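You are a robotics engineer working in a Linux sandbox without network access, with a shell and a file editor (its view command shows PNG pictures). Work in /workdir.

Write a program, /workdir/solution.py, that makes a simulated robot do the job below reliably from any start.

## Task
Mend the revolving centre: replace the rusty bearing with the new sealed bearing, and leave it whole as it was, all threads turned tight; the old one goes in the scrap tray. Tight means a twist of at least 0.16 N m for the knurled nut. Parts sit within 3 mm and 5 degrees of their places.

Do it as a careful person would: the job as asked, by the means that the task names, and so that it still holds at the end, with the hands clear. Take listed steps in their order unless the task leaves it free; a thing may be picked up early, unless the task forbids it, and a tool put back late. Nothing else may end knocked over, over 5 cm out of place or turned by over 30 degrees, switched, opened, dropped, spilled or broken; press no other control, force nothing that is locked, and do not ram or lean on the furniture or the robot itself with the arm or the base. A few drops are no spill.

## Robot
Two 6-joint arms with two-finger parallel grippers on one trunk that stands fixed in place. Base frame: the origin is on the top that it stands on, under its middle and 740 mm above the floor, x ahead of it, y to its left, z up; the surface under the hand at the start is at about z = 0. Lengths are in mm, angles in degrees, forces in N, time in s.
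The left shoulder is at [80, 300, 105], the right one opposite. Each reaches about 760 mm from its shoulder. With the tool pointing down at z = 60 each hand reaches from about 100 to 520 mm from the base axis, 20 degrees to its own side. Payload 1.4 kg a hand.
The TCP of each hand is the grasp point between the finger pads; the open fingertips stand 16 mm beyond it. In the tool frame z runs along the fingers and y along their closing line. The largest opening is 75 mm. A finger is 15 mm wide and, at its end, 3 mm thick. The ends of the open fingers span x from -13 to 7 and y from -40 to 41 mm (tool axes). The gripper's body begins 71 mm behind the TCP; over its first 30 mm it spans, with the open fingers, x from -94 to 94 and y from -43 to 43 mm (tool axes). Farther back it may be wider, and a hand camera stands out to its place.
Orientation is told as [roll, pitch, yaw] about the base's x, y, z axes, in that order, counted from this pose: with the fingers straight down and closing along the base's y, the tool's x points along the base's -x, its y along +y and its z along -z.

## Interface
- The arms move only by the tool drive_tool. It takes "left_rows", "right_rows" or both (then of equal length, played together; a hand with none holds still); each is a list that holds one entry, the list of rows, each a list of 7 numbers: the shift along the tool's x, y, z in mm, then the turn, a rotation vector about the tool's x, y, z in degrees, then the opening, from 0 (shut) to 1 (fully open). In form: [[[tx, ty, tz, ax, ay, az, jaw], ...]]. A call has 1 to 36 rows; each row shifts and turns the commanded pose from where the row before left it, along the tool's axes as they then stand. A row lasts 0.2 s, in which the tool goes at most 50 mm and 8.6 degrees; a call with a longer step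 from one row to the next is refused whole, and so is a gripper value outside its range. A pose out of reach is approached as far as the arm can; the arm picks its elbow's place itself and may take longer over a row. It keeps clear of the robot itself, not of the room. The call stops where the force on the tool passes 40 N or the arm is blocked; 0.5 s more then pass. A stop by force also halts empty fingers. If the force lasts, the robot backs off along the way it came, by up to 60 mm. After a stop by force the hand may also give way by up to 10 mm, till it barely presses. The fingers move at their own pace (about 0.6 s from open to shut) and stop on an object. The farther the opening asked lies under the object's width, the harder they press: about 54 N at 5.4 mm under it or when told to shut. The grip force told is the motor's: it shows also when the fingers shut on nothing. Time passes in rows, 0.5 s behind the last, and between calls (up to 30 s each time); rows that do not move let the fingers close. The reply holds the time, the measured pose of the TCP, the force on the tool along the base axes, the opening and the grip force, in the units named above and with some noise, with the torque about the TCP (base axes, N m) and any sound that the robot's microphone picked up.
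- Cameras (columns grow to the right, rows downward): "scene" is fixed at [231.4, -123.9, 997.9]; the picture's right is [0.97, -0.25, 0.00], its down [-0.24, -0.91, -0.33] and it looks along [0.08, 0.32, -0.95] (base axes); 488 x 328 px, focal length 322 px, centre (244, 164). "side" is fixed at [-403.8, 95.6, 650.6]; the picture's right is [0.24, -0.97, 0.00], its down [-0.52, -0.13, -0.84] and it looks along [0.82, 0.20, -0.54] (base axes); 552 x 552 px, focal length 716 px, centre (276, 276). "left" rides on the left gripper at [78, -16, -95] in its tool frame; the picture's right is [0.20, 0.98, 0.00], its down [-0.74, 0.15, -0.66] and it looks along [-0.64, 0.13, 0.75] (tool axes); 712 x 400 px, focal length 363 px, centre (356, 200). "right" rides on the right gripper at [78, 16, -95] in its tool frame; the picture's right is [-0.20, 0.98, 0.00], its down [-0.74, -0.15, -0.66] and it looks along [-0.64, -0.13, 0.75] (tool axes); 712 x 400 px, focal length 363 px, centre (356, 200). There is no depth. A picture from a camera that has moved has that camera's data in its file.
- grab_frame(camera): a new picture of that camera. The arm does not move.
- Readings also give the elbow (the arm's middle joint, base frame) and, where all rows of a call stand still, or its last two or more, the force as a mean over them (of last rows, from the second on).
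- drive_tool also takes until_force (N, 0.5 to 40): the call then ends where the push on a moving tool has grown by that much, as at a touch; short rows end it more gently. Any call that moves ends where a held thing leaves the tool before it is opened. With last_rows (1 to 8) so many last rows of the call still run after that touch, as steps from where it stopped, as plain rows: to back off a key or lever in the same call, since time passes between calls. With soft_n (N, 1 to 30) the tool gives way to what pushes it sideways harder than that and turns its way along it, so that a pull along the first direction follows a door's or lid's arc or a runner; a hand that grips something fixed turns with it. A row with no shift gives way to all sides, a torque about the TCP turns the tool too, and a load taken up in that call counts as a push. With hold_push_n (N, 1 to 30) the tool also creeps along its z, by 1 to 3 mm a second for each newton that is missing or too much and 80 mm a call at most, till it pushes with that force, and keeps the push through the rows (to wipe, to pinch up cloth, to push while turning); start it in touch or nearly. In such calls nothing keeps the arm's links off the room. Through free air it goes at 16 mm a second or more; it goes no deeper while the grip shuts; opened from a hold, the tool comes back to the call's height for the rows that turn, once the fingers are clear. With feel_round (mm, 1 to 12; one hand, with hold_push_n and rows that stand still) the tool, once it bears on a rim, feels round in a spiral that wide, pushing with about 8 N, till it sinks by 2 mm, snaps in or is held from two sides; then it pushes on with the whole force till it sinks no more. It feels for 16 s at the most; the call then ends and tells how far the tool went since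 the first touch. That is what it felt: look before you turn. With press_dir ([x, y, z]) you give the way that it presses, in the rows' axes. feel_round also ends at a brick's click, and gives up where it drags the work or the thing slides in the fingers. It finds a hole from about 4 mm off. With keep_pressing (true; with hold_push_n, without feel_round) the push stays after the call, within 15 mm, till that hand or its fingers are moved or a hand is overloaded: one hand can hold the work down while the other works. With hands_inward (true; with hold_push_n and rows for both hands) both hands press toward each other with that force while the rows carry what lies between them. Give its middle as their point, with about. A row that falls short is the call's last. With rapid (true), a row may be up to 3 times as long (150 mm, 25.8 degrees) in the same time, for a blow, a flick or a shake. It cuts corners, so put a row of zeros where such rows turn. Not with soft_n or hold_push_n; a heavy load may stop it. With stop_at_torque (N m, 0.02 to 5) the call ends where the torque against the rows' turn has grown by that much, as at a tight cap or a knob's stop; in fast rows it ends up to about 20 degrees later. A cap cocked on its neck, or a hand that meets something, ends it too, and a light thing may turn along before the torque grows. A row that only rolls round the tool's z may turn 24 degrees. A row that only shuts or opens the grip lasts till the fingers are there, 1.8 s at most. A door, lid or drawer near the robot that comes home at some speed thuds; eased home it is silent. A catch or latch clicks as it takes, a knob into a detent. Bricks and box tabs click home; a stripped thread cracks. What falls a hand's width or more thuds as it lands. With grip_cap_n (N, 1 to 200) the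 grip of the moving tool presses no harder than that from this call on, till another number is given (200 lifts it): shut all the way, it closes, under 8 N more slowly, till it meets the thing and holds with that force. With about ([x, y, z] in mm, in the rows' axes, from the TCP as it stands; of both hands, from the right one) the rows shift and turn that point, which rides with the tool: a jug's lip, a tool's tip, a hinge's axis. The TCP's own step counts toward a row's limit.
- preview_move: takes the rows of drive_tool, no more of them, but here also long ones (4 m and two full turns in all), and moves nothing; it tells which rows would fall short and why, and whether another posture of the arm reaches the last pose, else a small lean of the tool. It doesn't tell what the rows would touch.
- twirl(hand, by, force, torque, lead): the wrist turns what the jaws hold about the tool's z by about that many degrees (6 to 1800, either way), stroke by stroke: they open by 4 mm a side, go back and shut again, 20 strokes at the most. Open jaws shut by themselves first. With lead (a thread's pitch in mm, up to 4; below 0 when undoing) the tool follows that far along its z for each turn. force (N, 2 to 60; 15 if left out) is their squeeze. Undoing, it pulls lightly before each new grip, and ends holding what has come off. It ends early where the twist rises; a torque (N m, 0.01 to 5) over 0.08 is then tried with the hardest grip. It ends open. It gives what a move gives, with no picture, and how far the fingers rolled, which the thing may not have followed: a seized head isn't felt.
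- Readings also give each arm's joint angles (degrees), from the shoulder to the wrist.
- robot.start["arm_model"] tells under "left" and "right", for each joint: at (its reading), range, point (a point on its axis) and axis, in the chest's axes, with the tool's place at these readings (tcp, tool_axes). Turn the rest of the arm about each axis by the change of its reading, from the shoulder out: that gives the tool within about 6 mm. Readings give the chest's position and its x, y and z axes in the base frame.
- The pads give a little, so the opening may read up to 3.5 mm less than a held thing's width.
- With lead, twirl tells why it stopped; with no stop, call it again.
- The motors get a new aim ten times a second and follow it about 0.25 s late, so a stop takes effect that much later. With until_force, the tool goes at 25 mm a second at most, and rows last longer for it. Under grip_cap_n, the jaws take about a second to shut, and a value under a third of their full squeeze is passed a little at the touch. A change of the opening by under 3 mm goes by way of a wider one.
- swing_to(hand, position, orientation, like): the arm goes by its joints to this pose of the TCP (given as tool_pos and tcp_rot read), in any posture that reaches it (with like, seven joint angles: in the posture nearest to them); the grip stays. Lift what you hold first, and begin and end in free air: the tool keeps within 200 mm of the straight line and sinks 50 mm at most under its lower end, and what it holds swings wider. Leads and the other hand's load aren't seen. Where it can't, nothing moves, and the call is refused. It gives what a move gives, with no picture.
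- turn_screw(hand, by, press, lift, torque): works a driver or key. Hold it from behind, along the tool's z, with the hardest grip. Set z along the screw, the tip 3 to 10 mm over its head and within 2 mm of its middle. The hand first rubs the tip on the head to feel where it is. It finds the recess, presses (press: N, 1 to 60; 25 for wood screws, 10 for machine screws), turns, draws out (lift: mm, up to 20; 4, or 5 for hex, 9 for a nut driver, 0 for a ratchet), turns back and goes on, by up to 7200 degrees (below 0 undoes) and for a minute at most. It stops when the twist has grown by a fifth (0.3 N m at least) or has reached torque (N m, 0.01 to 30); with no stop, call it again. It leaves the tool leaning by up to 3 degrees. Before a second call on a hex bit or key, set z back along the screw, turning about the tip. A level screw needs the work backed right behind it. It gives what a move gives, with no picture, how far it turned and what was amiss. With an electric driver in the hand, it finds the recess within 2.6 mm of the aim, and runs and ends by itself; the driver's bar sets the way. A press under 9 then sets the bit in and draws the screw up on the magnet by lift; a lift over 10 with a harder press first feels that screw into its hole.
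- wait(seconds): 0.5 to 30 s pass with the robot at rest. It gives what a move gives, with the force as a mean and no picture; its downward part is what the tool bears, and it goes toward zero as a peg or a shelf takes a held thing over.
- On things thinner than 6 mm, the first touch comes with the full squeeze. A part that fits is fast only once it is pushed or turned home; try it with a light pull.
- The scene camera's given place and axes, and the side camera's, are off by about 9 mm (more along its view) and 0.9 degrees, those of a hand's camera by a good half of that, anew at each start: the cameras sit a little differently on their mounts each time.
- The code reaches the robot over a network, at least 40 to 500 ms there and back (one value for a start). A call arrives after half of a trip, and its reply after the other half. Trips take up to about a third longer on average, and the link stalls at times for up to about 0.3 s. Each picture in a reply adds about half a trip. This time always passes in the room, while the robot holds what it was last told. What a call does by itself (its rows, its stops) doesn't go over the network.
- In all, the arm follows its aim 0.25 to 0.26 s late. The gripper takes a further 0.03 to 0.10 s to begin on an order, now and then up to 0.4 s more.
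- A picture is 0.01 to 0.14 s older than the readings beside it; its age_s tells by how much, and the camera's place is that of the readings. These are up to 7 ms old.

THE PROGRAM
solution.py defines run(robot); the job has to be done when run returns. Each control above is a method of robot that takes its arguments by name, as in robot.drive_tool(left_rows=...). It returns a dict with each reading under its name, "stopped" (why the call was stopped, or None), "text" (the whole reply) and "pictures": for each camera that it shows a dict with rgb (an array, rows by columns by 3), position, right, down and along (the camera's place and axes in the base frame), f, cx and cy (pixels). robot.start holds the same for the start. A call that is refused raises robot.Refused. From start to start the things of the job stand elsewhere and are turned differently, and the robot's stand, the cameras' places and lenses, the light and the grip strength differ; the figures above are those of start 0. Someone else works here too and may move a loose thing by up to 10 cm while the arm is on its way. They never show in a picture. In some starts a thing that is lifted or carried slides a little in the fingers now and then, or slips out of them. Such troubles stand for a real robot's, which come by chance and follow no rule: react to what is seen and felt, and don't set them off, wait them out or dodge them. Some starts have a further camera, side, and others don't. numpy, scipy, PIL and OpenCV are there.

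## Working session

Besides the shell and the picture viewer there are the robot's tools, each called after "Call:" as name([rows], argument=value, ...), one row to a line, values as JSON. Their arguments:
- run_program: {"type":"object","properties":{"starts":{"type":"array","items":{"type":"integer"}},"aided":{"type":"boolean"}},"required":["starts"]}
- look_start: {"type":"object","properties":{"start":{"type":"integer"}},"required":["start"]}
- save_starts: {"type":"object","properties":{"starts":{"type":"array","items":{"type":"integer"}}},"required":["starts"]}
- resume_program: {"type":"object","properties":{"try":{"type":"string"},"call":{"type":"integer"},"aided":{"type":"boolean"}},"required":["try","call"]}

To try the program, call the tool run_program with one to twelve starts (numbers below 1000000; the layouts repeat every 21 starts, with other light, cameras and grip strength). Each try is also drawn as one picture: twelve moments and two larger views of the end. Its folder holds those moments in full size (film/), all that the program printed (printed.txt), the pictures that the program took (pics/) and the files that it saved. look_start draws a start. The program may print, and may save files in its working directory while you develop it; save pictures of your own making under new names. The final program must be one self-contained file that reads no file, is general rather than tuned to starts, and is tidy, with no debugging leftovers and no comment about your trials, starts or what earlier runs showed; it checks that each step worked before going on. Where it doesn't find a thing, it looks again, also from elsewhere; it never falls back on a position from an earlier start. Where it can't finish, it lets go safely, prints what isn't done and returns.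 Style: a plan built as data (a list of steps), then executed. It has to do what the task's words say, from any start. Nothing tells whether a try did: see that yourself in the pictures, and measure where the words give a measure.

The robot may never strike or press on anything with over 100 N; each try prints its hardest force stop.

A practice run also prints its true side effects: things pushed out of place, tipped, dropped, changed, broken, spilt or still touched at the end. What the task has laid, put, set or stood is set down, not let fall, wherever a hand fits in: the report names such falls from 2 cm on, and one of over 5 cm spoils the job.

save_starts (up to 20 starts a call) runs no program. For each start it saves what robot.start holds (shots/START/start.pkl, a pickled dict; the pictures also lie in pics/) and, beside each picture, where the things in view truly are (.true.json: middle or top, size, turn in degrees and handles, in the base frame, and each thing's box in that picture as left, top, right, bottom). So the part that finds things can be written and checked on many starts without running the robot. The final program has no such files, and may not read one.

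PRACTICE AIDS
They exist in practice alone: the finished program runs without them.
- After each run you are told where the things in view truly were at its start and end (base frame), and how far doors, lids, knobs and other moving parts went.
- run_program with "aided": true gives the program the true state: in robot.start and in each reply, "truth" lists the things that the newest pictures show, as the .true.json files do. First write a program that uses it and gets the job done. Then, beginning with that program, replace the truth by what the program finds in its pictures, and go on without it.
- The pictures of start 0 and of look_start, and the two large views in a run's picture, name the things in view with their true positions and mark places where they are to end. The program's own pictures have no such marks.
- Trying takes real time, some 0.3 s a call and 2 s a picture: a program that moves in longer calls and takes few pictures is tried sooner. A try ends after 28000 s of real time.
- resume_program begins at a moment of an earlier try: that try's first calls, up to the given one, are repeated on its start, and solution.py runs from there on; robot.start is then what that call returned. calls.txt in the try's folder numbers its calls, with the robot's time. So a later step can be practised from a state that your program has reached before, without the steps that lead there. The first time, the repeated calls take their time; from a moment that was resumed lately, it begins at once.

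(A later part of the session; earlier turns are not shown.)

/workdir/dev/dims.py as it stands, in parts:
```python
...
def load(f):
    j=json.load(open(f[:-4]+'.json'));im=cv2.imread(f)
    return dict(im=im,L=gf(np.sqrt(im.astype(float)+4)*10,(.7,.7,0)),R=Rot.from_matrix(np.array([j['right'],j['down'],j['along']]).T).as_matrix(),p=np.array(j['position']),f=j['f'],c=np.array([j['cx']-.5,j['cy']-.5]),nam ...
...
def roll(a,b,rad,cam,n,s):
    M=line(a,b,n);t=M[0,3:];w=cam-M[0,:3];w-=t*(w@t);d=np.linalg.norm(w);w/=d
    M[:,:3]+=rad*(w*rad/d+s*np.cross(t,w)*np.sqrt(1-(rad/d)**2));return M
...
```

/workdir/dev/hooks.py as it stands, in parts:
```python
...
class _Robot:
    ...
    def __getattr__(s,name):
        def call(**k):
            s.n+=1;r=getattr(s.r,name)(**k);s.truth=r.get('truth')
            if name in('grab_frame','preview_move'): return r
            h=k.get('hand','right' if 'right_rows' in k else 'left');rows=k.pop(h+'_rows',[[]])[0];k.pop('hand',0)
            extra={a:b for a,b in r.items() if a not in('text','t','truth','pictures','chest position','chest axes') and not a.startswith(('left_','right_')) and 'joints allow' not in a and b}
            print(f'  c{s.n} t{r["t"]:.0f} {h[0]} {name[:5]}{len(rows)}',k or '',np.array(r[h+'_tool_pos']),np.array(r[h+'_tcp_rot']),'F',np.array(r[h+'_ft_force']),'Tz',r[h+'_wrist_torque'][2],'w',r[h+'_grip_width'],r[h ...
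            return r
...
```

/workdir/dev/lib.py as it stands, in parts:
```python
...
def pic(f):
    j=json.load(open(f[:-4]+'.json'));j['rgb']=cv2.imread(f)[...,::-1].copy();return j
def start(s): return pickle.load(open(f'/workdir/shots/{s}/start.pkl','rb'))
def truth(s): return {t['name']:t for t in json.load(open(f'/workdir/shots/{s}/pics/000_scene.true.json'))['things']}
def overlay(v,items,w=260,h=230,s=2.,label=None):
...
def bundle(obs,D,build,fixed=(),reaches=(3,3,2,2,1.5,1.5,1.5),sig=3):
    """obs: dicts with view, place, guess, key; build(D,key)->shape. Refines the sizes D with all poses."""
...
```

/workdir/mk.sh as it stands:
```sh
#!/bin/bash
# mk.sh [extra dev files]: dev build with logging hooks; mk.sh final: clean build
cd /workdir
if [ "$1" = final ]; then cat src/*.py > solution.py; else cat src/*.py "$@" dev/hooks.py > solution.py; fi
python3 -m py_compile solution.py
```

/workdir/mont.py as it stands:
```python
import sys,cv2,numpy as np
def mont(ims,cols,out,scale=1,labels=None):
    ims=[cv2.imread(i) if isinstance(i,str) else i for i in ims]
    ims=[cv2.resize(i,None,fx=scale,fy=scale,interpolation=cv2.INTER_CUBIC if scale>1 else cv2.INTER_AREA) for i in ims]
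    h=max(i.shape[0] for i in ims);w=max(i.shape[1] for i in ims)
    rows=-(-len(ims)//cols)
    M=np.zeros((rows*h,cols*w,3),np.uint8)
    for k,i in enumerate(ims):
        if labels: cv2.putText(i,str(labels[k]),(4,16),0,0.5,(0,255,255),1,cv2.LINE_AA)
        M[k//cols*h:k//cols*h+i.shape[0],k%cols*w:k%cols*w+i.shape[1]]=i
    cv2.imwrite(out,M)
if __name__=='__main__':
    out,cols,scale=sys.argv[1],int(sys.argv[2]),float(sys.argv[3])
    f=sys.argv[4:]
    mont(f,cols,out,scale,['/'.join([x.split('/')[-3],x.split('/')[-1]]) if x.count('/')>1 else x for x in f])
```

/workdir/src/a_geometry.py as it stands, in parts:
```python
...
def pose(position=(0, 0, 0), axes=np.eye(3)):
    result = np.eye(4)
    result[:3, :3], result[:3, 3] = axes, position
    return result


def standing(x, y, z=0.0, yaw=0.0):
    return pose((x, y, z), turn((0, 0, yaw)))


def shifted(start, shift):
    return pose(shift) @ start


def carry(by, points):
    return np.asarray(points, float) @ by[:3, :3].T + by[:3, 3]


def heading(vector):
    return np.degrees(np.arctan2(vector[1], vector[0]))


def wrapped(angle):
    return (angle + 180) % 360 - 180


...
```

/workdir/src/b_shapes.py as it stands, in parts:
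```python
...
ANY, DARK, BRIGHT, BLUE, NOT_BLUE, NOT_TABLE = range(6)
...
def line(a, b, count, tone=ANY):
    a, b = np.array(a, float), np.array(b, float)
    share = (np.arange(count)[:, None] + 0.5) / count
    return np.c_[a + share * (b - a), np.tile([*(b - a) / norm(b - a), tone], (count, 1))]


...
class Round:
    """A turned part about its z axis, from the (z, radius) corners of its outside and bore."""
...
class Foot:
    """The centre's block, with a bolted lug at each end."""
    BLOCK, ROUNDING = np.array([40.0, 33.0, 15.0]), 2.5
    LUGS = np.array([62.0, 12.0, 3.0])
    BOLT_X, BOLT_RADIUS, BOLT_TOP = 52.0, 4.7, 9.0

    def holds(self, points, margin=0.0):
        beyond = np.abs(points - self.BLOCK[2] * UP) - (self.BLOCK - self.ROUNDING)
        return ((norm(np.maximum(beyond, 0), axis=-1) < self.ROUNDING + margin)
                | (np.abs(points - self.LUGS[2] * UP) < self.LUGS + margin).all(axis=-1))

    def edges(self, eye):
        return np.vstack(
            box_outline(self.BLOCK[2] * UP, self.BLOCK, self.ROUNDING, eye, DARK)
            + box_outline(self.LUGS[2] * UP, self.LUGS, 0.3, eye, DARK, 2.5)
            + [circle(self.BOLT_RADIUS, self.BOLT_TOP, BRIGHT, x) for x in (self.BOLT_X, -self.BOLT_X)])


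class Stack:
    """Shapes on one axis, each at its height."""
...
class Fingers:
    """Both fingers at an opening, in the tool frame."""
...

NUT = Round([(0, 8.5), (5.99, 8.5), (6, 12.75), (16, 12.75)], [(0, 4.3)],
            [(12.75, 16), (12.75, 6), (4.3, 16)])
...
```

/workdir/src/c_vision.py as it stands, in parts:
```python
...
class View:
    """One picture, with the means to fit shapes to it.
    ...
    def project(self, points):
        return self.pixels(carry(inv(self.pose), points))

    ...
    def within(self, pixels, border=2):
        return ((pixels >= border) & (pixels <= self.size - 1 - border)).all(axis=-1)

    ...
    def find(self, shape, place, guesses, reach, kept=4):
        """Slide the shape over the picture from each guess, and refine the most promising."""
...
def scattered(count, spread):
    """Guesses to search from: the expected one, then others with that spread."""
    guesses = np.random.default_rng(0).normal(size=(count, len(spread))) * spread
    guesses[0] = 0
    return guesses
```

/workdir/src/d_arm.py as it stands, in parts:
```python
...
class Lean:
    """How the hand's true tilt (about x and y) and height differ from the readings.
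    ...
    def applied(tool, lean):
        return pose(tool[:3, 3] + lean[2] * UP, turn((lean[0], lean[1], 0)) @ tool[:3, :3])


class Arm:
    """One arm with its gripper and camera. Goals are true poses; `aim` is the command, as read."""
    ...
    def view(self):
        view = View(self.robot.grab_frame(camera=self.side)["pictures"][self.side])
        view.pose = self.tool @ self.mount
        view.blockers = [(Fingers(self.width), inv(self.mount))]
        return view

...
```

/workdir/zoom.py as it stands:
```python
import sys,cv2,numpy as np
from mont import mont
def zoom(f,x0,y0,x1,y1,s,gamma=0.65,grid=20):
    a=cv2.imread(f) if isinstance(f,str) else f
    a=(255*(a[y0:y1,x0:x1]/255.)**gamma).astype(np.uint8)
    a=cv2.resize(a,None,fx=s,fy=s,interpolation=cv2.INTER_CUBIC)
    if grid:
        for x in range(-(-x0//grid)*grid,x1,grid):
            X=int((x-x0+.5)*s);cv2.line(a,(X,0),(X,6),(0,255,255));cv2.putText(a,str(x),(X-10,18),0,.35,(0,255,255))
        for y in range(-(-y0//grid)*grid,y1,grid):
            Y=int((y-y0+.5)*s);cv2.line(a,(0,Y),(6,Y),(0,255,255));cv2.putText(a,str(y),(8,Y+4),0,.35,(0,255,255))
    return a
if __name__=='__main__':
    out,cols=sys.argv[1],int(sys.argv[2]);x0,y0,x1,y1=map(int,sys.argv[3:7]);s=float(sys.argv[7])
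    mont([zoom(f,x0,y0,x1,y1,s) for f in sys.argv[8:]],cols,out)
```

```bash
cd /workdir; sed -i "s/extra={a:b for a,b in r.items() if a not in/extra={a:str(b)[:75] for a,b in r.items() if not a.startswith('stopped in') and a not in/" dev/hooks.py; grep -A3 until runs/007_start0/printed.txt | cut -c1-150 | head -10; grep -m1 'TRUE rusty' runs/007_start0/printed.txt; python3 - <<'E'
from zoom import *
import glob
F=sorted(glob.glob('runs/007_start0/pics/*left.png'));F=[f for f in F if int(f[-12:-9])>0];print(len(F),F[0])
F=F[-33:]
mont([zoom(f,230,0,500,270,1,grid=0) for f in F],7,'v/a.png',1,[f[-12:-9] for f in F])
E
```

```text
  c11 t444 l drive11 {'until_force': 6} [249.5  17.2  17.4] [ -4.2  -2.4 -55.9] F [-0.1 -0.3  0.3] Tz -0.01 w 24.7 32.1 {'stopped': "stopped in row 11
    TRUE cone head [293.0, 131.0, 79.0] [55.0, 55.0, 40.0] yaw -135.0 tilt 0
    TRUE knurled nut [256.0, 22.0, 8.0] [26.0, 26.0, 16.0] yaw 84.0 tilt 1
  c12 t446 l drive3  [248.1  19.2  17.5] [ -4.2  -1.9 -56. ] F [-2.9  3.7 -0.5] Tz 0.02 w 24.7 31.3 
--
  c43 t517 l drive10 {'until_force': 6} [172.5 107.   18.4] [ -3.7  -2.4 -60. ] F [ 1.  -0.6  0.5] Tz 0.0 w 54.3 32.4 {'stopped': "stopped in row 9 (l
    TRUE cone head [182.0, 113.0, 20.0] [55.0, 55.0, 40.0] yaw -159.0 tilt 1
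    TRUE knurled nut [255.0, 24.0, 8.0] [26.0, 26.0, 16.0] yaw 84.0 tilt 0
  c44 t518 l drive3  [172.7 107.5  18.4] [ -3.8  -2.3 -59.9] F [ 0.8 -1.2  0.4] Tz 0.06 w 54.3 32.6 
--
    TRUE rusty bearing [293.0, 131.0, 66.0] [42.0, 42.0, 16.0] yaw -135.0 tilt 0
32 runs/007_start0/pics/192_left.png
```

View /workdir/v/a.png

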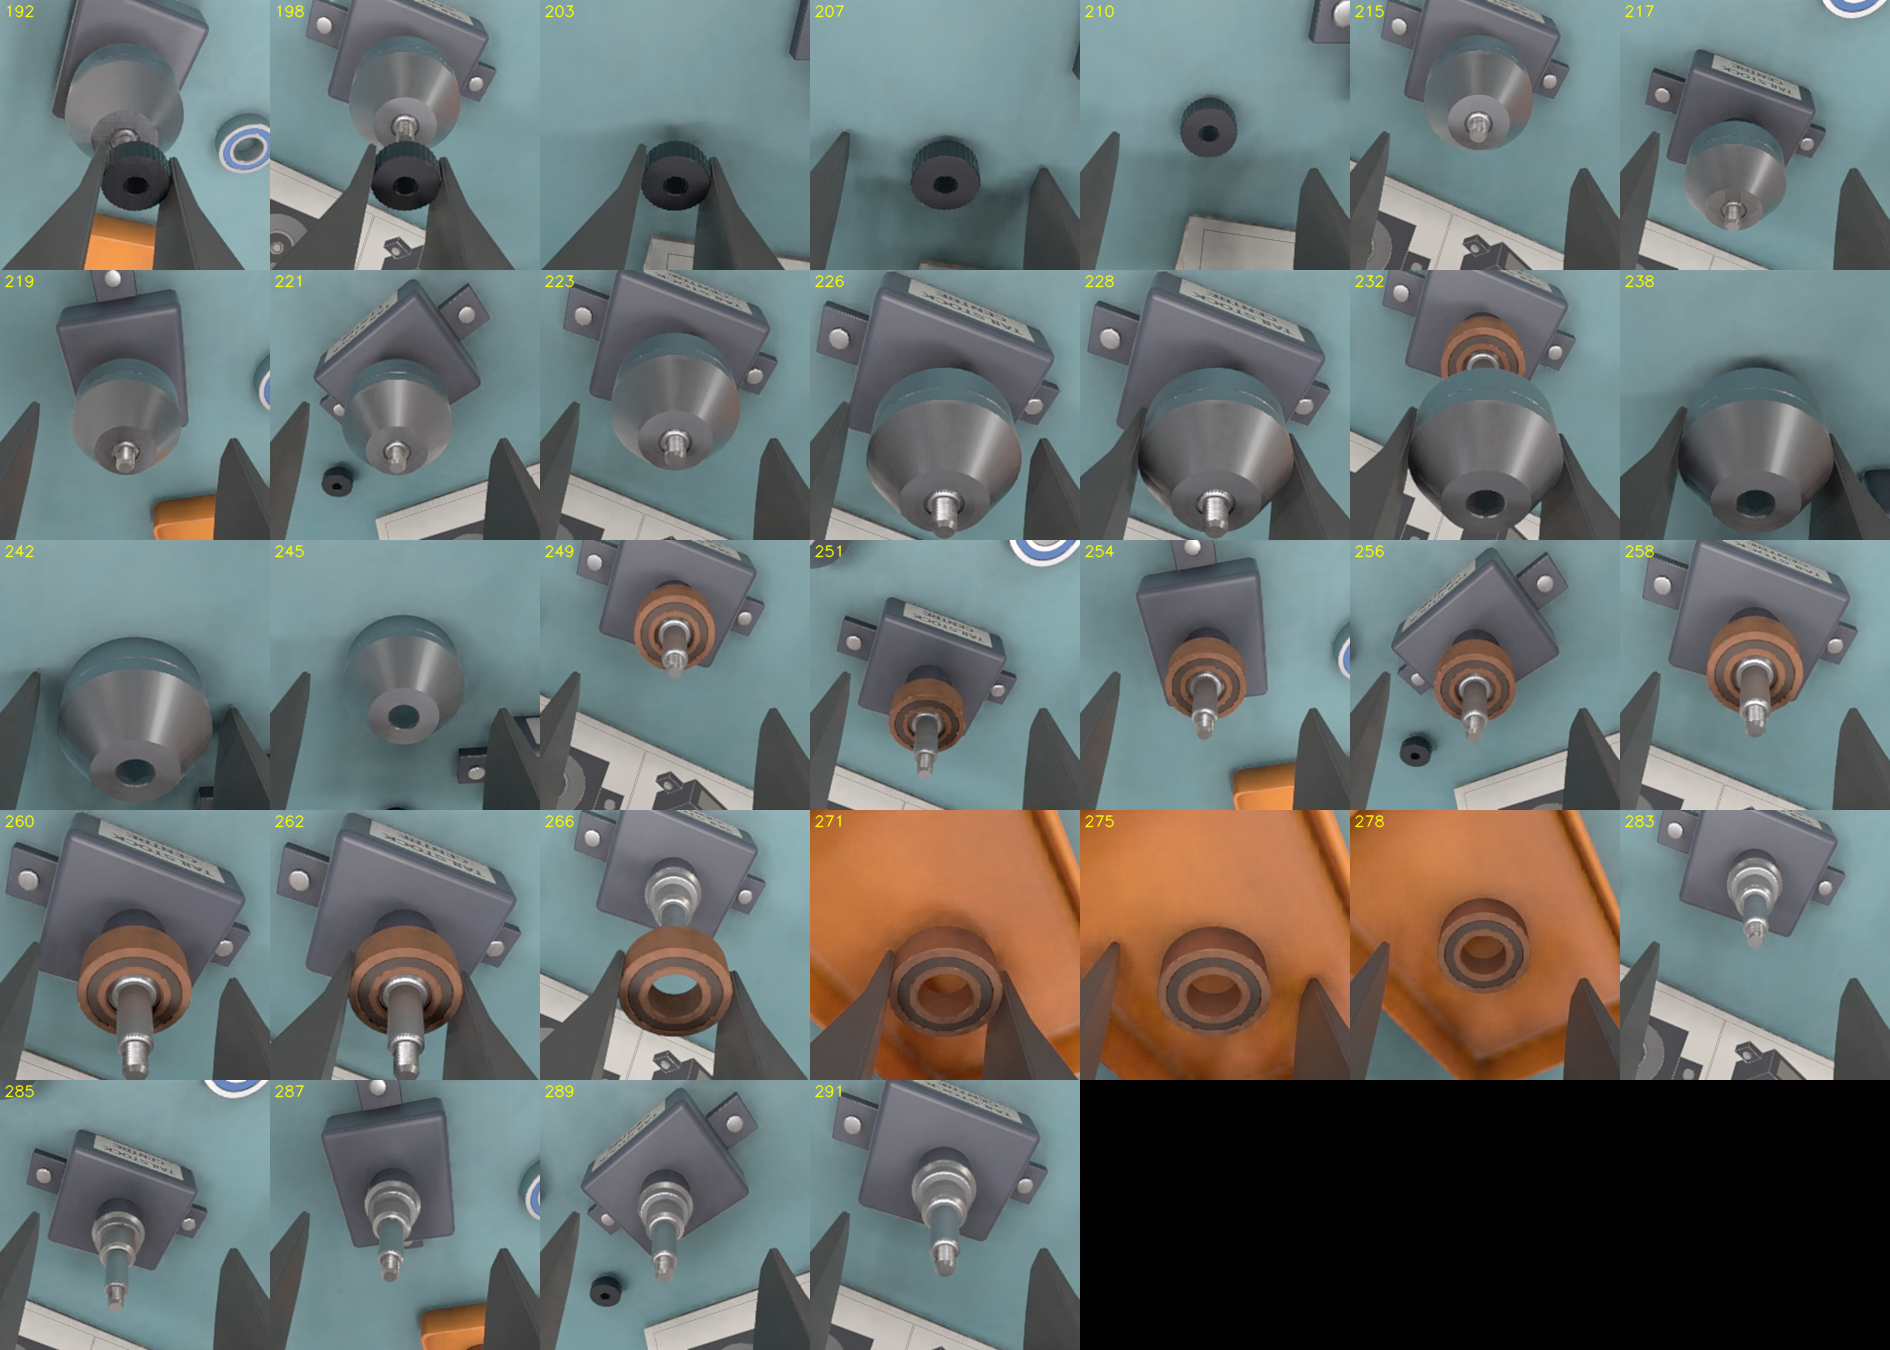

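```bash
cd /workdir
python3 - <<'E'
from zoom import *
d='runs/007_start0/pics/%d_left.png'
mont([zoom(d%291,310,60,430,210,5),zoom(d%285,290,100,410,250,5),zoom(d%226,305,150,425,300,5)],3,'v/a.png')
E
```

```text
(no output)
```

View /workdir/v/a.png

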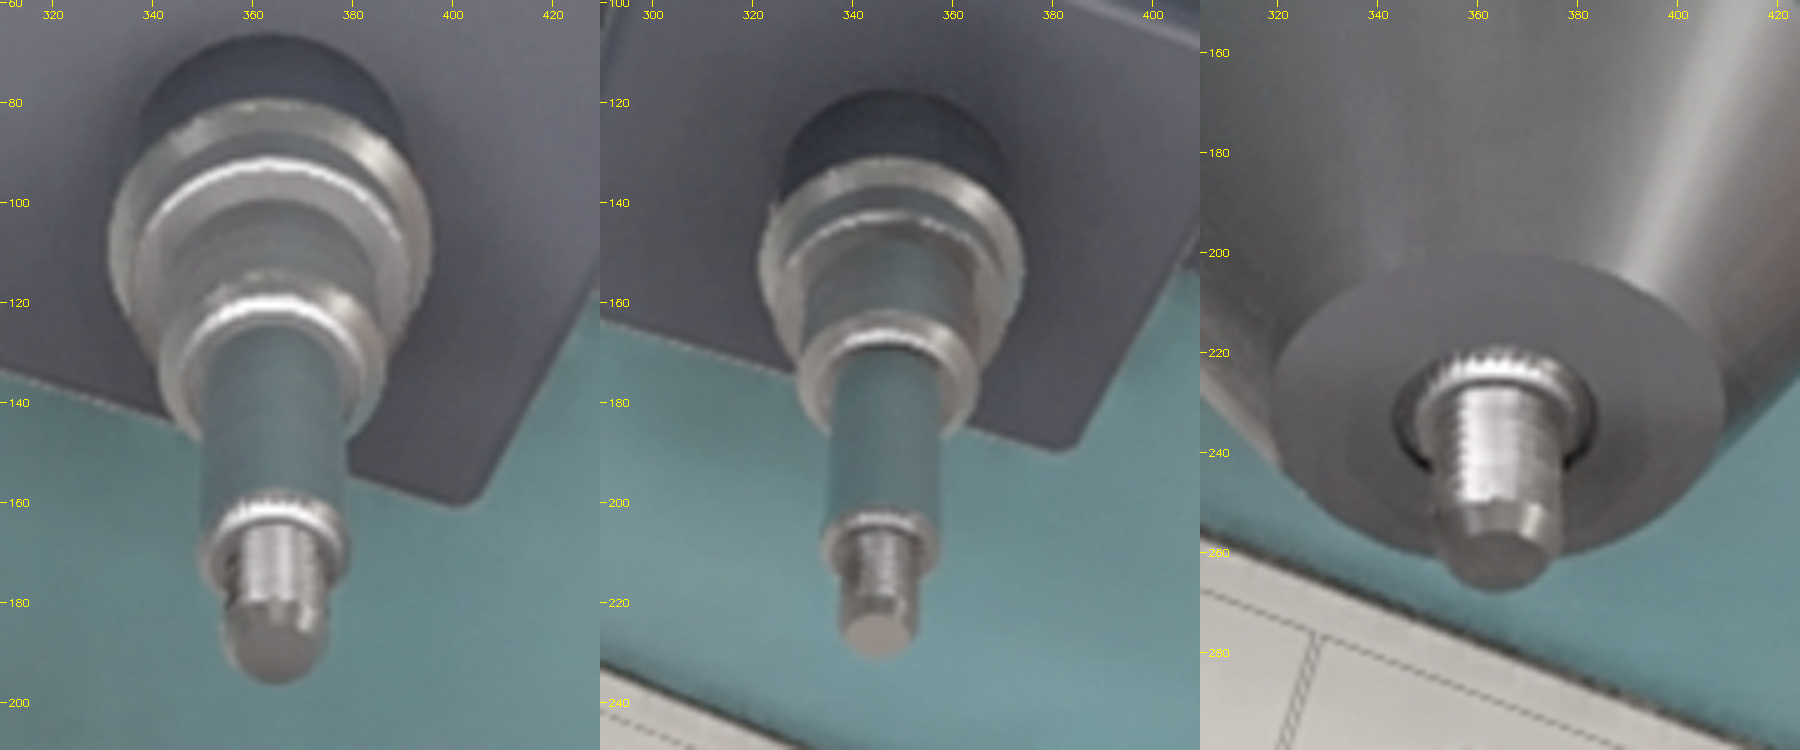

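```bash
cd /workdir/dev; cat > d4.py <<'E'
from lib import *
D=dict(bx=40,by=33,bz=15,br=2.5,lx=62,ly=12,lz=3,px=52,pr=4.7,pt=9,
 cr=27.5,cz=59,c1=21.6,ch=40,ct=14.4,cb=6.4,nr=12.75,nz=99,n0=6,nh=16,nb=4.3,
 s0=16,s1=50,s2=72,s3=98.5,s4=109.5,s5=3,q=21,qz=58,qh=16,q1=17.7,q2=13.3,q3=10.3)
def build(D,key):
    g=type('G',(),D);F=Foot();F.BLOCK=np.array([g.bx,g.by,g.bz]);F.ROUNDING=g.br;F.LUGS=np.array([g.lx,g.ly,g.lz]);F.BOLT_X,F.BOLT_RADIUS,F.BOLT_TOP=g.px,g.pr,g.pt
    N=Round([(0,8.5),(g.n0-.01,8.5),(g.n0,g.nr),(g.nh,g.nr)],[(0,g.nb)],[(g.nr,g.nh),(g.nr,g.n0),(g.nb,g.nh)])
    C=Round([(0,g.cr),(g.c1,g.cr),(g.ch,g.ct)],[(0,g.cb)],[(g.cr,0),(g.cr,g.c1),(g.ct,g.ch)]+[(g.cb,g.ch)]*(key=='C'))
    Q=Round([(0,g.q),(g.qh,g.q)],[(0,g.q3)],[(g.q,g.qh),(g.q,0),(g.q1,g.qh,BLUE if key=='B' else DARK),(g.q2,g.qh,NOT_BLUE if key=='B' else BRIGHT),(g.q3,g.qh)])
    S=Round([(30,g.s0),(g.s1,g.s0),(g.s1+2,13),(58,13),(58.01,10),(g.s2,10),(74,8),(74.01,6),(g.s3,6),(g.s3+1,4),(g.s4-1.5,4),(g.s4,g.s5)],[(0,0)],[(g.s0,g.s1,BRIGHT),(10,g.s2,BRIGHT),(6,g.s3),(g.s5,g.s4)])
    if key in 'NCQB': return dict(N=N,C=C,Q=Q,B=Q)[key]
    return Stack((F,0),*[dict(s=(S,0),q=(Q,g.qz),c=(C,g.cz),n=(N,g.nz))[k] for k in key])
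L=pickle.load(open('../runs/006_start0/fits.pkl','rb'));M=L[1]['mount'];M0=L[0]['mount']
obs=[]
def add(f,key,W):
    v=View(pic(f));read=v.pose@inv(M0);v.blockers=[(Fingers(75),inv(M))]
    place=lambda g:inv(Lean.applied(read,[4.1+g[0]*2,-1+g[1]*2,1.5+g[2]*4])@M)@shifted(W@standing(0,0,0,2*g[5]),(*4*g[3:5],0))
    f=v.find(build(D,key),place,scattered(10,np.ones(6)*.4),30);v.responses={}
    obs.append(dict(view=v,place=place,guess=f.guess,key=key))
W=standing(289,126.6,0,-134.5)
for k in (7,41,44,47,50,57): add(f'../runs/003_start0/pics/{k:03d}_left.png','cn',W)
P='../runs/007_start0/pics/%d_left.png'
for key,ks in (('sc',(215,217,219,221,223,226)),('sq',(249,251,254,256,258,260)),('s',(283,285,287,289,291))):
    for k in ks: add(P%k,key,W)
for k in (207,210): add(P%k,'N',standing(249,19))
for k in (242,245): add(P%k,'C',standing(173,108))
for k in (275,278): add(P%k,'Q',standing(402,318,4))
add('../runs/003_start0/pics/057_left.png','B',standing(235,222))
bundle(obs,D,build,['cr','ch','q','qh','nh','qz'],reaches=(3,2,2,2,1.5,1.5,1.5,1.5))
for o in obs: print(o['key'],round(o['fit'].score,2),o['guess']*[2,2,4,4,4,2])
mont([overlay(o['view'],[(build(D,o['key']),o['fit'].pose)],240,250,2) for o in [obs[i] for i in (4,11,13,22,23,25,27,29)]],4,'../v/a.png')
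E
python3 d4.py
```

```text
score 0.817 0.755 bx=39.63(0.04) by=34.62(0.05) bz=15.55(0.06) br=2.82(0.17) lx=62.19(0.05) ly=11.80(0.04) lz=3.82(0.07) px=52.33(0.04) pr=4.62(0.02) pt=10.24(0.11) cz=59.52(0.09) c1=21.81(0.05) ct=14.47(0.02) cb=6.42(0.06) nr=12.79(0.03) nz=99.46(0.12) n0=6.13(0.11) nb=4.32(0.04) s0=15.71(0.04) s1=50.26(0.15) s2=72.01(0.13) s3=100.01(0.09) s4=110.94(0.08) s5=2.91(0.03) q1=17.79(0.02) q2=13.47(0.03) q3=10.43(0.03)
cn 0.86 [-0.14 -0.56  1.24 -0.58  0.35 -0.38]
cn 0.85 [ 0.05 -0.34  1.14 -0.19 -0.   -0.15]
cn 0.82 [-0.15  0.27 -2.76  2.82  0.03  0.08]
cn 0.75 [-0.11 -0.89  2.74 -0.91  0.31 -0.57]
cn 0.85 [-0.   -0.37  1.46  0.68  0.72  0.08]
cn 0.86 [-0.04  0.8   0.21  3.13 -0.31  0.26]
sc 0.83 [ 0.16 -0.35  0.48  0.12 -0.22 -0.16]
sc 0.81 [ 0.08 -0.41  0.7  -0.4  -1.09 -0.33]
sc 0.85 [ 0.02 -0.37 -2.5   1.47 -0.82  0.02]
sc 0.81 [-0.09 -0.67  2.65 -0.69 -0.17 -0.35]
sc 0.8 [ 0.11 -0.39  0.46  0.38  0.37 -0.08]
sc 0.83 [ 0.06 -0.37  0.39  0.13 -0.26 -0.14]
sq 0.84 [ 0.18 -0.46  0.55  0.73  0.09 -0.14]
sq 0.76 [ 0.19 -0.45  0.85  0.46 -0.85 -0.12]
sq 0.83 [-0.05 -0.27 -2.54  1.13 -1.43 -0.21]
sq 0.82 [-0.12 -0.69  2.75 -0.15  0.47 -0.22]
sq 0.83 [ 0.11 -0.38  0.6  -0.05 -0.41 -0.22]
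sq 0.82 [ 0.05 -0.44  0.56  0.04  0.23 -0.03]
s 0.83 [-0.05 -0.6   0.71  0.49  0.42 -0.14]
s 0.82 [ 0.08 -0.41  0.99  0.21 -0.59 -0.12]
s 0.83 [-0.08 -0.24 -2.9   0.85 -1.53 -0.25]
s 0.82 [-0.04 -0.66  2.67 -0.66  0.33 -0.33]
s 0.79 [ 0.07 -0.47  0.41  0.18 -0.19 -0.19]
N 0.81 [-0.33 -1.94 -0.1  -1.18  0.69 -0.  ]
N 0.78 [-1.31 -2.35  0.24 -0.28 -0.44  0.  ]
C 0.78 [-0.11 -1.76 -1.24 -1.2  -1.05 -0.  ]
C 0.77 [-0.25 -1.95 -0.81 -0.47 -0.24 -0.  ]
Q 0.83 [-0.73  3.23  1.31  1.96 -0.02 -0.  ]
Q 0.84 [-1.03  3.16  1.15  1.44  0.28 -0.  ]
B 0.8 [-0.51  0.69  2.09  3.56 -3.19  0.  ]
```

View /workdir/v/a.png

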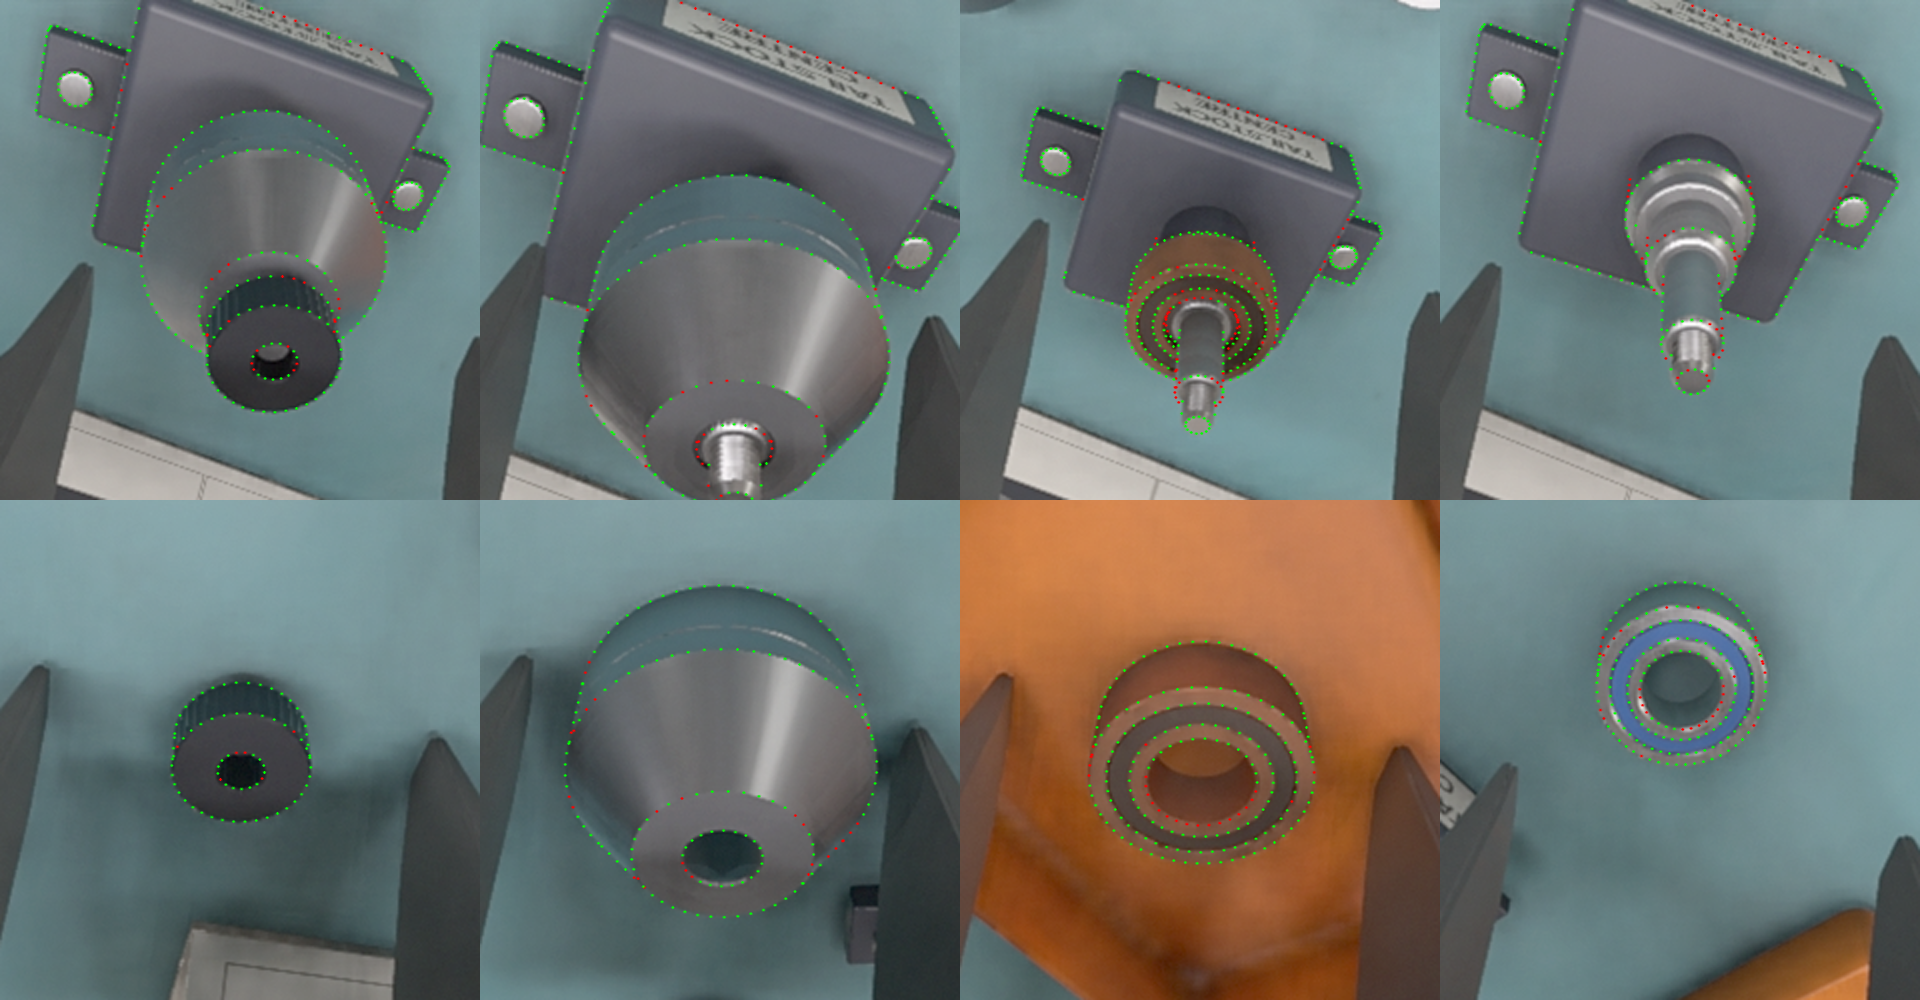

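```bash
cd /workdir; python3 - <<'E'
s=open('src/b_shapes.py').read()
s=s.replace('np.array([40.0, 33.0, 15.0]), 2.5','np.array([39.63, 34.62, 15.55]), 2.8').replace('[62.0, 12.0, 3.0]','[62.2, 11.8, 3.8]').replace('52.0, 4.7, 9.0','52.33, 4.62, 10.2')
s=s[:s.index('NUT = Round')]+'''class Frame:
    """A closed outline of straight edges."""

    def __init__(self, corners, tone, spacing):
        self.corners = np.array(corners, float)
        self.sides = np.vstack([line(a, b, int(norm(b - a) / spacing), tone)
                                for a, b in zip(self.corners, np.roll(self.corners, -1, axis=0))])

    def holds(self, points, margin=0.0):
        return np.zeros(points.shape[:-1], bool)

    def edges(self, eye):
        return self.sides


def bearing(seal_tone, race_tone):
    return Round([(0, 21), (16, 21)], [(0, 10.43)],
                 [(21, 16), (21, 0), (17.8, 16, seal_tone), (13.47, 16, race_tone), (10.43, 16)])


FOOT = Foot()
SPINDLE = Round([(30, 15.7), (50.3, 15.7), (52, 13), (58, 13), (58.01, 10), (72, 10), (74, 8), (74.01, 6),
                 (99, 6), (100, 4), (109.5, 4), (111, 2.9)], [(0, 0)],
                [(15.7, 50.3, BRIGHT), (2.9, 111)])
NUT = Round([(0, 8.5), (6.1, 8.5), (6.13, 12.8), (16, 12.8)], [(0, 4.32)], [(12.8, 16), (12.8, 6.13), (4.32, 16)])
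CONE = Round([(0, 27.5), (21.8, 27.5), (40, 14.47)], [(15, 21.4), (15.01, 6.42)],
             [(27.5, 0), (27.5, 21.8), (14.47, 40), (6.42, 40)])
SEALED, RUSTY = bearing(BLUE, NOT_BLUE), bearing(DARK, BRIGHT)
TRAY = Frame([(75, 55, 30), (-75, 55, 30), (-75, -55, 30), (75, -55, 30)], ANY, 5)
LEAFLET = Frame([(210, 37, 265), (-210, 37, 265), (-210, -96, 2), (210, -96, 2)], BRIGHT, 10)


'''
open('src/b_shapes.py','w').write(s)
E
cat > src/c_wmap.py <<'E'
class Overview:
    """A picture sorted by colour and laid out over the table, to tell roughly where things are."""
    CELL = 3.0
    GRID = np.stack(np.meshgrid(np.arange(-60, 800, CELL), np.arange(-780, 780, CELL), indexing="ij"), axis=-1)
    # Each thing's colour, the height at which it shows, its inner and outer radius, and where table follows.
    LOOKS = {FOOT: ("grey", 35, 0, 36, 72), NUT: ("black", 12, 0, 11, 20), CONE: ("grey", 26, 0, 23, 38),
             SEALED: ("bright", 16, 12, 20, 27), RUSTY: ("rust", 12, 10, 19, 29)}

    def __init__(self, view):
        self.view = view
        red, green, blue = np.moveaxis(np.log(cv2.GaussianBlur(view.rgb, (0, 0), 0.6) + 8), -1, 0)
        teal, bluish, light = green - red, blue - green, (red + green + blue) / 3
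        bare = (teal > 0.6 * np.percentile(teal, 90)) & (np.abs(bluish) < 0.35)
        if not bare.any():
            bare = ~bare
        teal_share = teal / max(np.median(teal[bare]), 0.1)
        bluish, light = bluish - np.median(bluish[bare]), light - np.median(light[bare])

        def ramp(values, none, full):
            return np.clip((values - none) / (full - none), 0, 1)

        orange, seal = ramp(teal, -0.3, -0.5), ramp(bluish, 0.1, 0.25) * ramp(light, -0.5, -0.2)
        table = ramp(teal_share, 0.35, 0.65) * (1 - seal) * ramp(light, -1.1, -0.7)
        other = (1 - table) * (1 - orange)
        self.colours = {"table": table, "orange": orange, "rust": ramp(teal, -0.05, -0.25),
                        "grey": other * ramp(light, 0.6, 0.3), "black": ramp(light, -0.35, -0.7),
                        "bright": np.maximum(other * ramp(light, -0.1, 0.25), seal)}

    def at(self, colour, points):
        """How much of that colour shows at the points; one half outside the picture."""
        pixels = self.view.project(points).astype(np.float32)
        return cv2.remap(self.colours[colour], pixels, None, cv2.INTER_LINEAR, borderValue=0.5)

    def layer(self, colour, z):
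        points = np.dstack([self.GRID, np.full(self.GRID.shape[:2], z)])
        return self.at(colour, points), self.view.within(self.view.project(points), 0)

    def ring_mean(self, layer, inner, outer):
        span = np.arange(-int(outer / self.CELL), int(outer / self.CELL) + 1) * self.CELL
        radius = np.hypot(span[:, None], span)
        ring = np.float32((radius >= inner) & (radius <= outer))
        return cv2.filter2D(layer, -1, ring / ring.sum())

    def spots(self, thing, count=4):
        """The likeliest places of a thing, each with its merit."""
        colour, z, inner, outer, clear = self.LOOKS[thing]
        own, table = self.layer(colour, z)[0], self.layer("table", z)[0]
        merit = self.ring_mean(own, inner, outer) * self.ring_mean(table, clear, clear + 10)
        found = []
        while len(found) < count and merit.max() > 0.3:
            best = np.unravel_index(merit.argmax(), merit.shape)
            found.append((float(merit[best]), self.GRID[best]))
            merit[norm(self.GRID - self.GRID[best], axis=-1) < clear + outer] = 0
        return found

    def patch(self, colour, z):
        """The cells of the largest patch of that colour."""
        layer, shown = self.layer(colour, z)
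        labels, _ = ndimage.label(ndimage.binary_opening((layer > 0.5) & shown))
        sizes = np.bincount(labels.ravel(), minlength=2)[1:]
        return self.GRID[labels == 1 + sizes.argmax()]

    def tray(self):
        """The tray's pose if all of it shows, else None."""
        cells = self.patch("orange", 24)
        if len(cells) < 600:
            return None
        middle, sides, yaw = cv2.minAreaRect(np.float32(cells))
        if not (138 < max(sides) < 180 and 100 < min(sides) < 138):
            return None
        return standing(*middle, 0, yaw + 90 * (sides[1] > sides[0]))

    def leaflet(self):
        """The pose of the leaflet, whose sheet faces the robot, or None."""
        cells = self.GRID[::7, ::7].reshape(-1, 2)
        rim = TRAY_FREE = LEAFLET.sides[::2, :3]
        middle = rim.mean(axis=0)
        trials = []
        for yaw in range(-180, 1, 6):
            inner, outer = (np.c_[cells, np.zeros(len(cells))][:, None]
                            + carry(standing(0, 0, 0, yaw), middle + scale * (rim - middle)) for scale in (0.9, 1.12))
            merit = (self.at("bright", inner) * (1 + self.at("table", outer) - self.at("bright", outer))
                     - self.at("table", inner)).mean(axis=1)
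            trials.append((merit.max(), *cells[merit.argmax()], yaw))
        _, x, y, yaw = max(trials)
        fit = self.view.find(
            LEAFLET, lambda guess: inv(self.view.pose) @ standing(*(x, y, 0, yaw) + guess * (20, 20, 15, 4)),
            scattered(30, (0, 0, 1, 1)), 12)
        return self.view.pose @ fit.pose if fit.score > 0.25 else None


E
sed -i 's/rim = TRAY_FREE = /rim = /' src/c_wmap.py
cat > dev/d5.py <<'E'
from lib import *
for s in range(40):
    d=start(s);T=truth(s);o=Overview(View(d['pictures'][sys.argv[1]]));t=time.time();out=f'{s:2d}'
    for th,n in ((FOOT,'cone head'),(SEALED,'sealed bearing')):
        out+=' | '+' '.join(f'{m:.2f}:{norm(p-T[n]["centre"][:2]):<3.0f}' for m,p in o.spots(th,2)).ljust(18)
    for P,n in ((o.tray(),'scrap tray'),(o.leaflet(),'leaflet')):
        out+=' | '+('None' if P is None else f'{(P[:3,3]-[*T[n]["centre"][:2],0]).round().astype(int)} {wrapped(2*(heading(P[:2,0])-T[n]["yaw"]))/2:.0f}').ljust(18)
    print(out)
E
cd dev; python3 d5.py scene
```

```text
 0 | 0.96:29  0.83:281  | 0.79:35  0.45:241  | [-24  22   0] 0    | [-23  17   8] 0   
 1 | 1.00:720 0.91:405  | 0.77:6   0.46:497  | [-7  7  0] 1       | [ -3  11 -14] 0   
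 2 | 0.85:2   0.85:354  | 0.90:5   0.48:460  | None               | [ -4  -6 -14] -1  
 3 | 0.98:7   0.91:258  | 0.78:3   0.50:274  | [-3  3  0] -0      | [-1  1  1] -1     
 4 | 0.93:20  0.91:343  | 0.99:22  0.48:301  | [ 2 34  0] -2      | [ 8 12 -6] -1     
 5 | 0.87:311 0.85:11   | 0.99:9   0.37:688  | [ 7 -5  0] 1       | [  9   0 -14] 0   
 6 | 0.89:29  0.89:367  | 0.99:22  0.56:644  | None               | [27 15 26] -0     
 7 | 1.00:720 0.98:17   | 0.82:12  0.42:245  | [13 -3  0] 1       | [13  2 -7] 1      
 8 | 0.90:25  0.78:538  | 0.97:12  0.50:387  | [-8  4  0] -1      | [-4 -7 33] -1     
 9 | 0.94:4   0.92:362  | 1.00:1   0.50:498  | [2 4 0] 1          | [11 -3 24] 0      
10 | 0.89:391 0.84:8    | 0.94:9   0.51:496  | None               | [17 -4  2] 0      
11 | 0.99:11  0.92:362  | 0.99:8   0.51:366  | [ -1 -12   0] -0   | [-20  -7  51] 0   
12 | 0.90:373 0.82:561  | 0.47:448 0.41:245  | [  2 -27   0] -1   | [-23 -32  60] 0   
13 | 0.93:22  0.81:293  | 1.00:14  0.50:245  | None               | [16 -5 -3] 0      
14 | 0.82:515 0.78:249  | 0.79:26  0.53:310  | [-21   7   0] -1   | [-25   7  -5] 0   
15 | 0.94:302 0.83:440  | 0.85:9   0.48:188  | [ 1 -6  0] -0      | [  8 -11 -17] 0   
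16 | 0.88:323 0.86:20   | 1.00:25  0.48:573  | [ 11 -23   0] -0   | [ 26 -24  16] -0  
17 | 0.97:52  0.79:254  | 0.56:38  0.52:186  | None               | [-54 -20  53] 0   
18 | 0.92:349 0.87:20   | 0.99:7   0.51:409  | None               | [18  3  8] 1      
19 | 0.97:16  0.82:204  | 0.55:19  0.49:313  | [14 22  0] -0      | [15  5 25] -1     
20 | 0.92:303 0.78:14   | 0.49:31  0.47:173  | None               | [31 11 27] -1     
21 | 0.84:11  0.82:266  | 0.99:24  0.45:256  | None               | [-31  -5  13] 1   
22 | 0.81:324 0.80:720  | 0.99:28  0.45:264  | None               | [-28  -1 -12] -1  
23 | 0.99:14  0.83:207  | 0.68:3   0.51:296  | [ -5 -13   0] 1    | [  4   6 -21] 1   
24 | 0.99:26  0.79:249  | 0.80:30  0.46:490  | [ 19 -24   0] -0   | [ 50 -12 -54] -0  
25 | 0.98:10  0.78:518  | 0.59:9   0.48:294  | [-4  1  0] 0       | [-27  12  37] -0  
26 | 0.96:14  0.91:318  | 0.63:3   0.45:303  | None               | [-31  16  53] -1  
27 | 0.87:17  0.82:551  | 0.99:30  0.53:639  | None               | [-16  19  -5] -1  
28 | 0.95:20  0.86:389  | 1.00:22  0.43:213  | [ 3 20  0] 0       | [ -4  25 -21] -0  
29 | 0.92:23  0.75:229  | 0.99:17  0.49:375  | [-15  10   0] -1   | [-12   8  -3] -0  
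30 | 0.91:361 0.84:547  | 0.92:5   0.57:417  | [10 -9  0] -1      | [  4 -13 -11] -0  
31 | 0.87:25  0.87:397  | 0.70:26  0.49:329  | None               | [ 30 -18  11] 0   
32 | 1.00:10  0.85:356  | 0.69:6   0.49:363  | [-6 10  0] 0       | [ 13   0 -21] -0  
33 | 0.93:351 0.86:11   | 0.99:11  0.39:484  | [5 7 0] -1         | [ 26  29 -15] 0   
34 | 0.86:19  0.79:232  | 0.85:14  0.49:239  | None               | [13  9 50] -1     
35 | 0.95:41  0.88:359  | 0.98:29  0.50:493  | [ 14 -39   0] -0   | [  8 -55  68] 0   
36 | 0.94:317 0.89:22   | 1.00:19  0.47:546  | None               | [18 -1 -7] 0      
37 | 0.85:462 0.83:27   | 0.69:31  0.52:173  | [-15  25   0] 0    | [-1 22 10] -1     
38 | 0.86:21  0.79:213  | 0.51:191 0.50:6    | None               | [-16  -6  56] -0  
39 | 0.85:40  0.77:539  | 0.98:24  0.49:373  | [-24  -2   0] 1    | [-13  -1   5] 0   
```

```bash
cd /workdir/dev; cat > d6.py <<'E'
from lib import *
ims=[]
for n,ss,z in (('sealed bearing',(12,20,38,17,19,25,26,9),16),('cone head',(12,14,30,1,22,15,20,8),50)):
  for k in (0,1):
    for s in ss:
        d=start(s);T=truth(s);v=View(d['pictures']['scene']);o=Overview(v);b=T[n].get('box') or T['sealed bearing']['box'];x,y=(b[0]+b[2])//2,(b[1]+b[3])//2;r=20 if z==16 else 40
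        im=v.rgb[...,::-1] if k==0 else np.dstack([o.colours[c]*255 for c in ('bright','table','grey')])
        ims.append(zoom(im,x-r,y-r,x+r,y+r,100/r,grid=0))
mont(ims,8,'../v/a.png')
E
python3 d6.py
```

```text
(no output)
```

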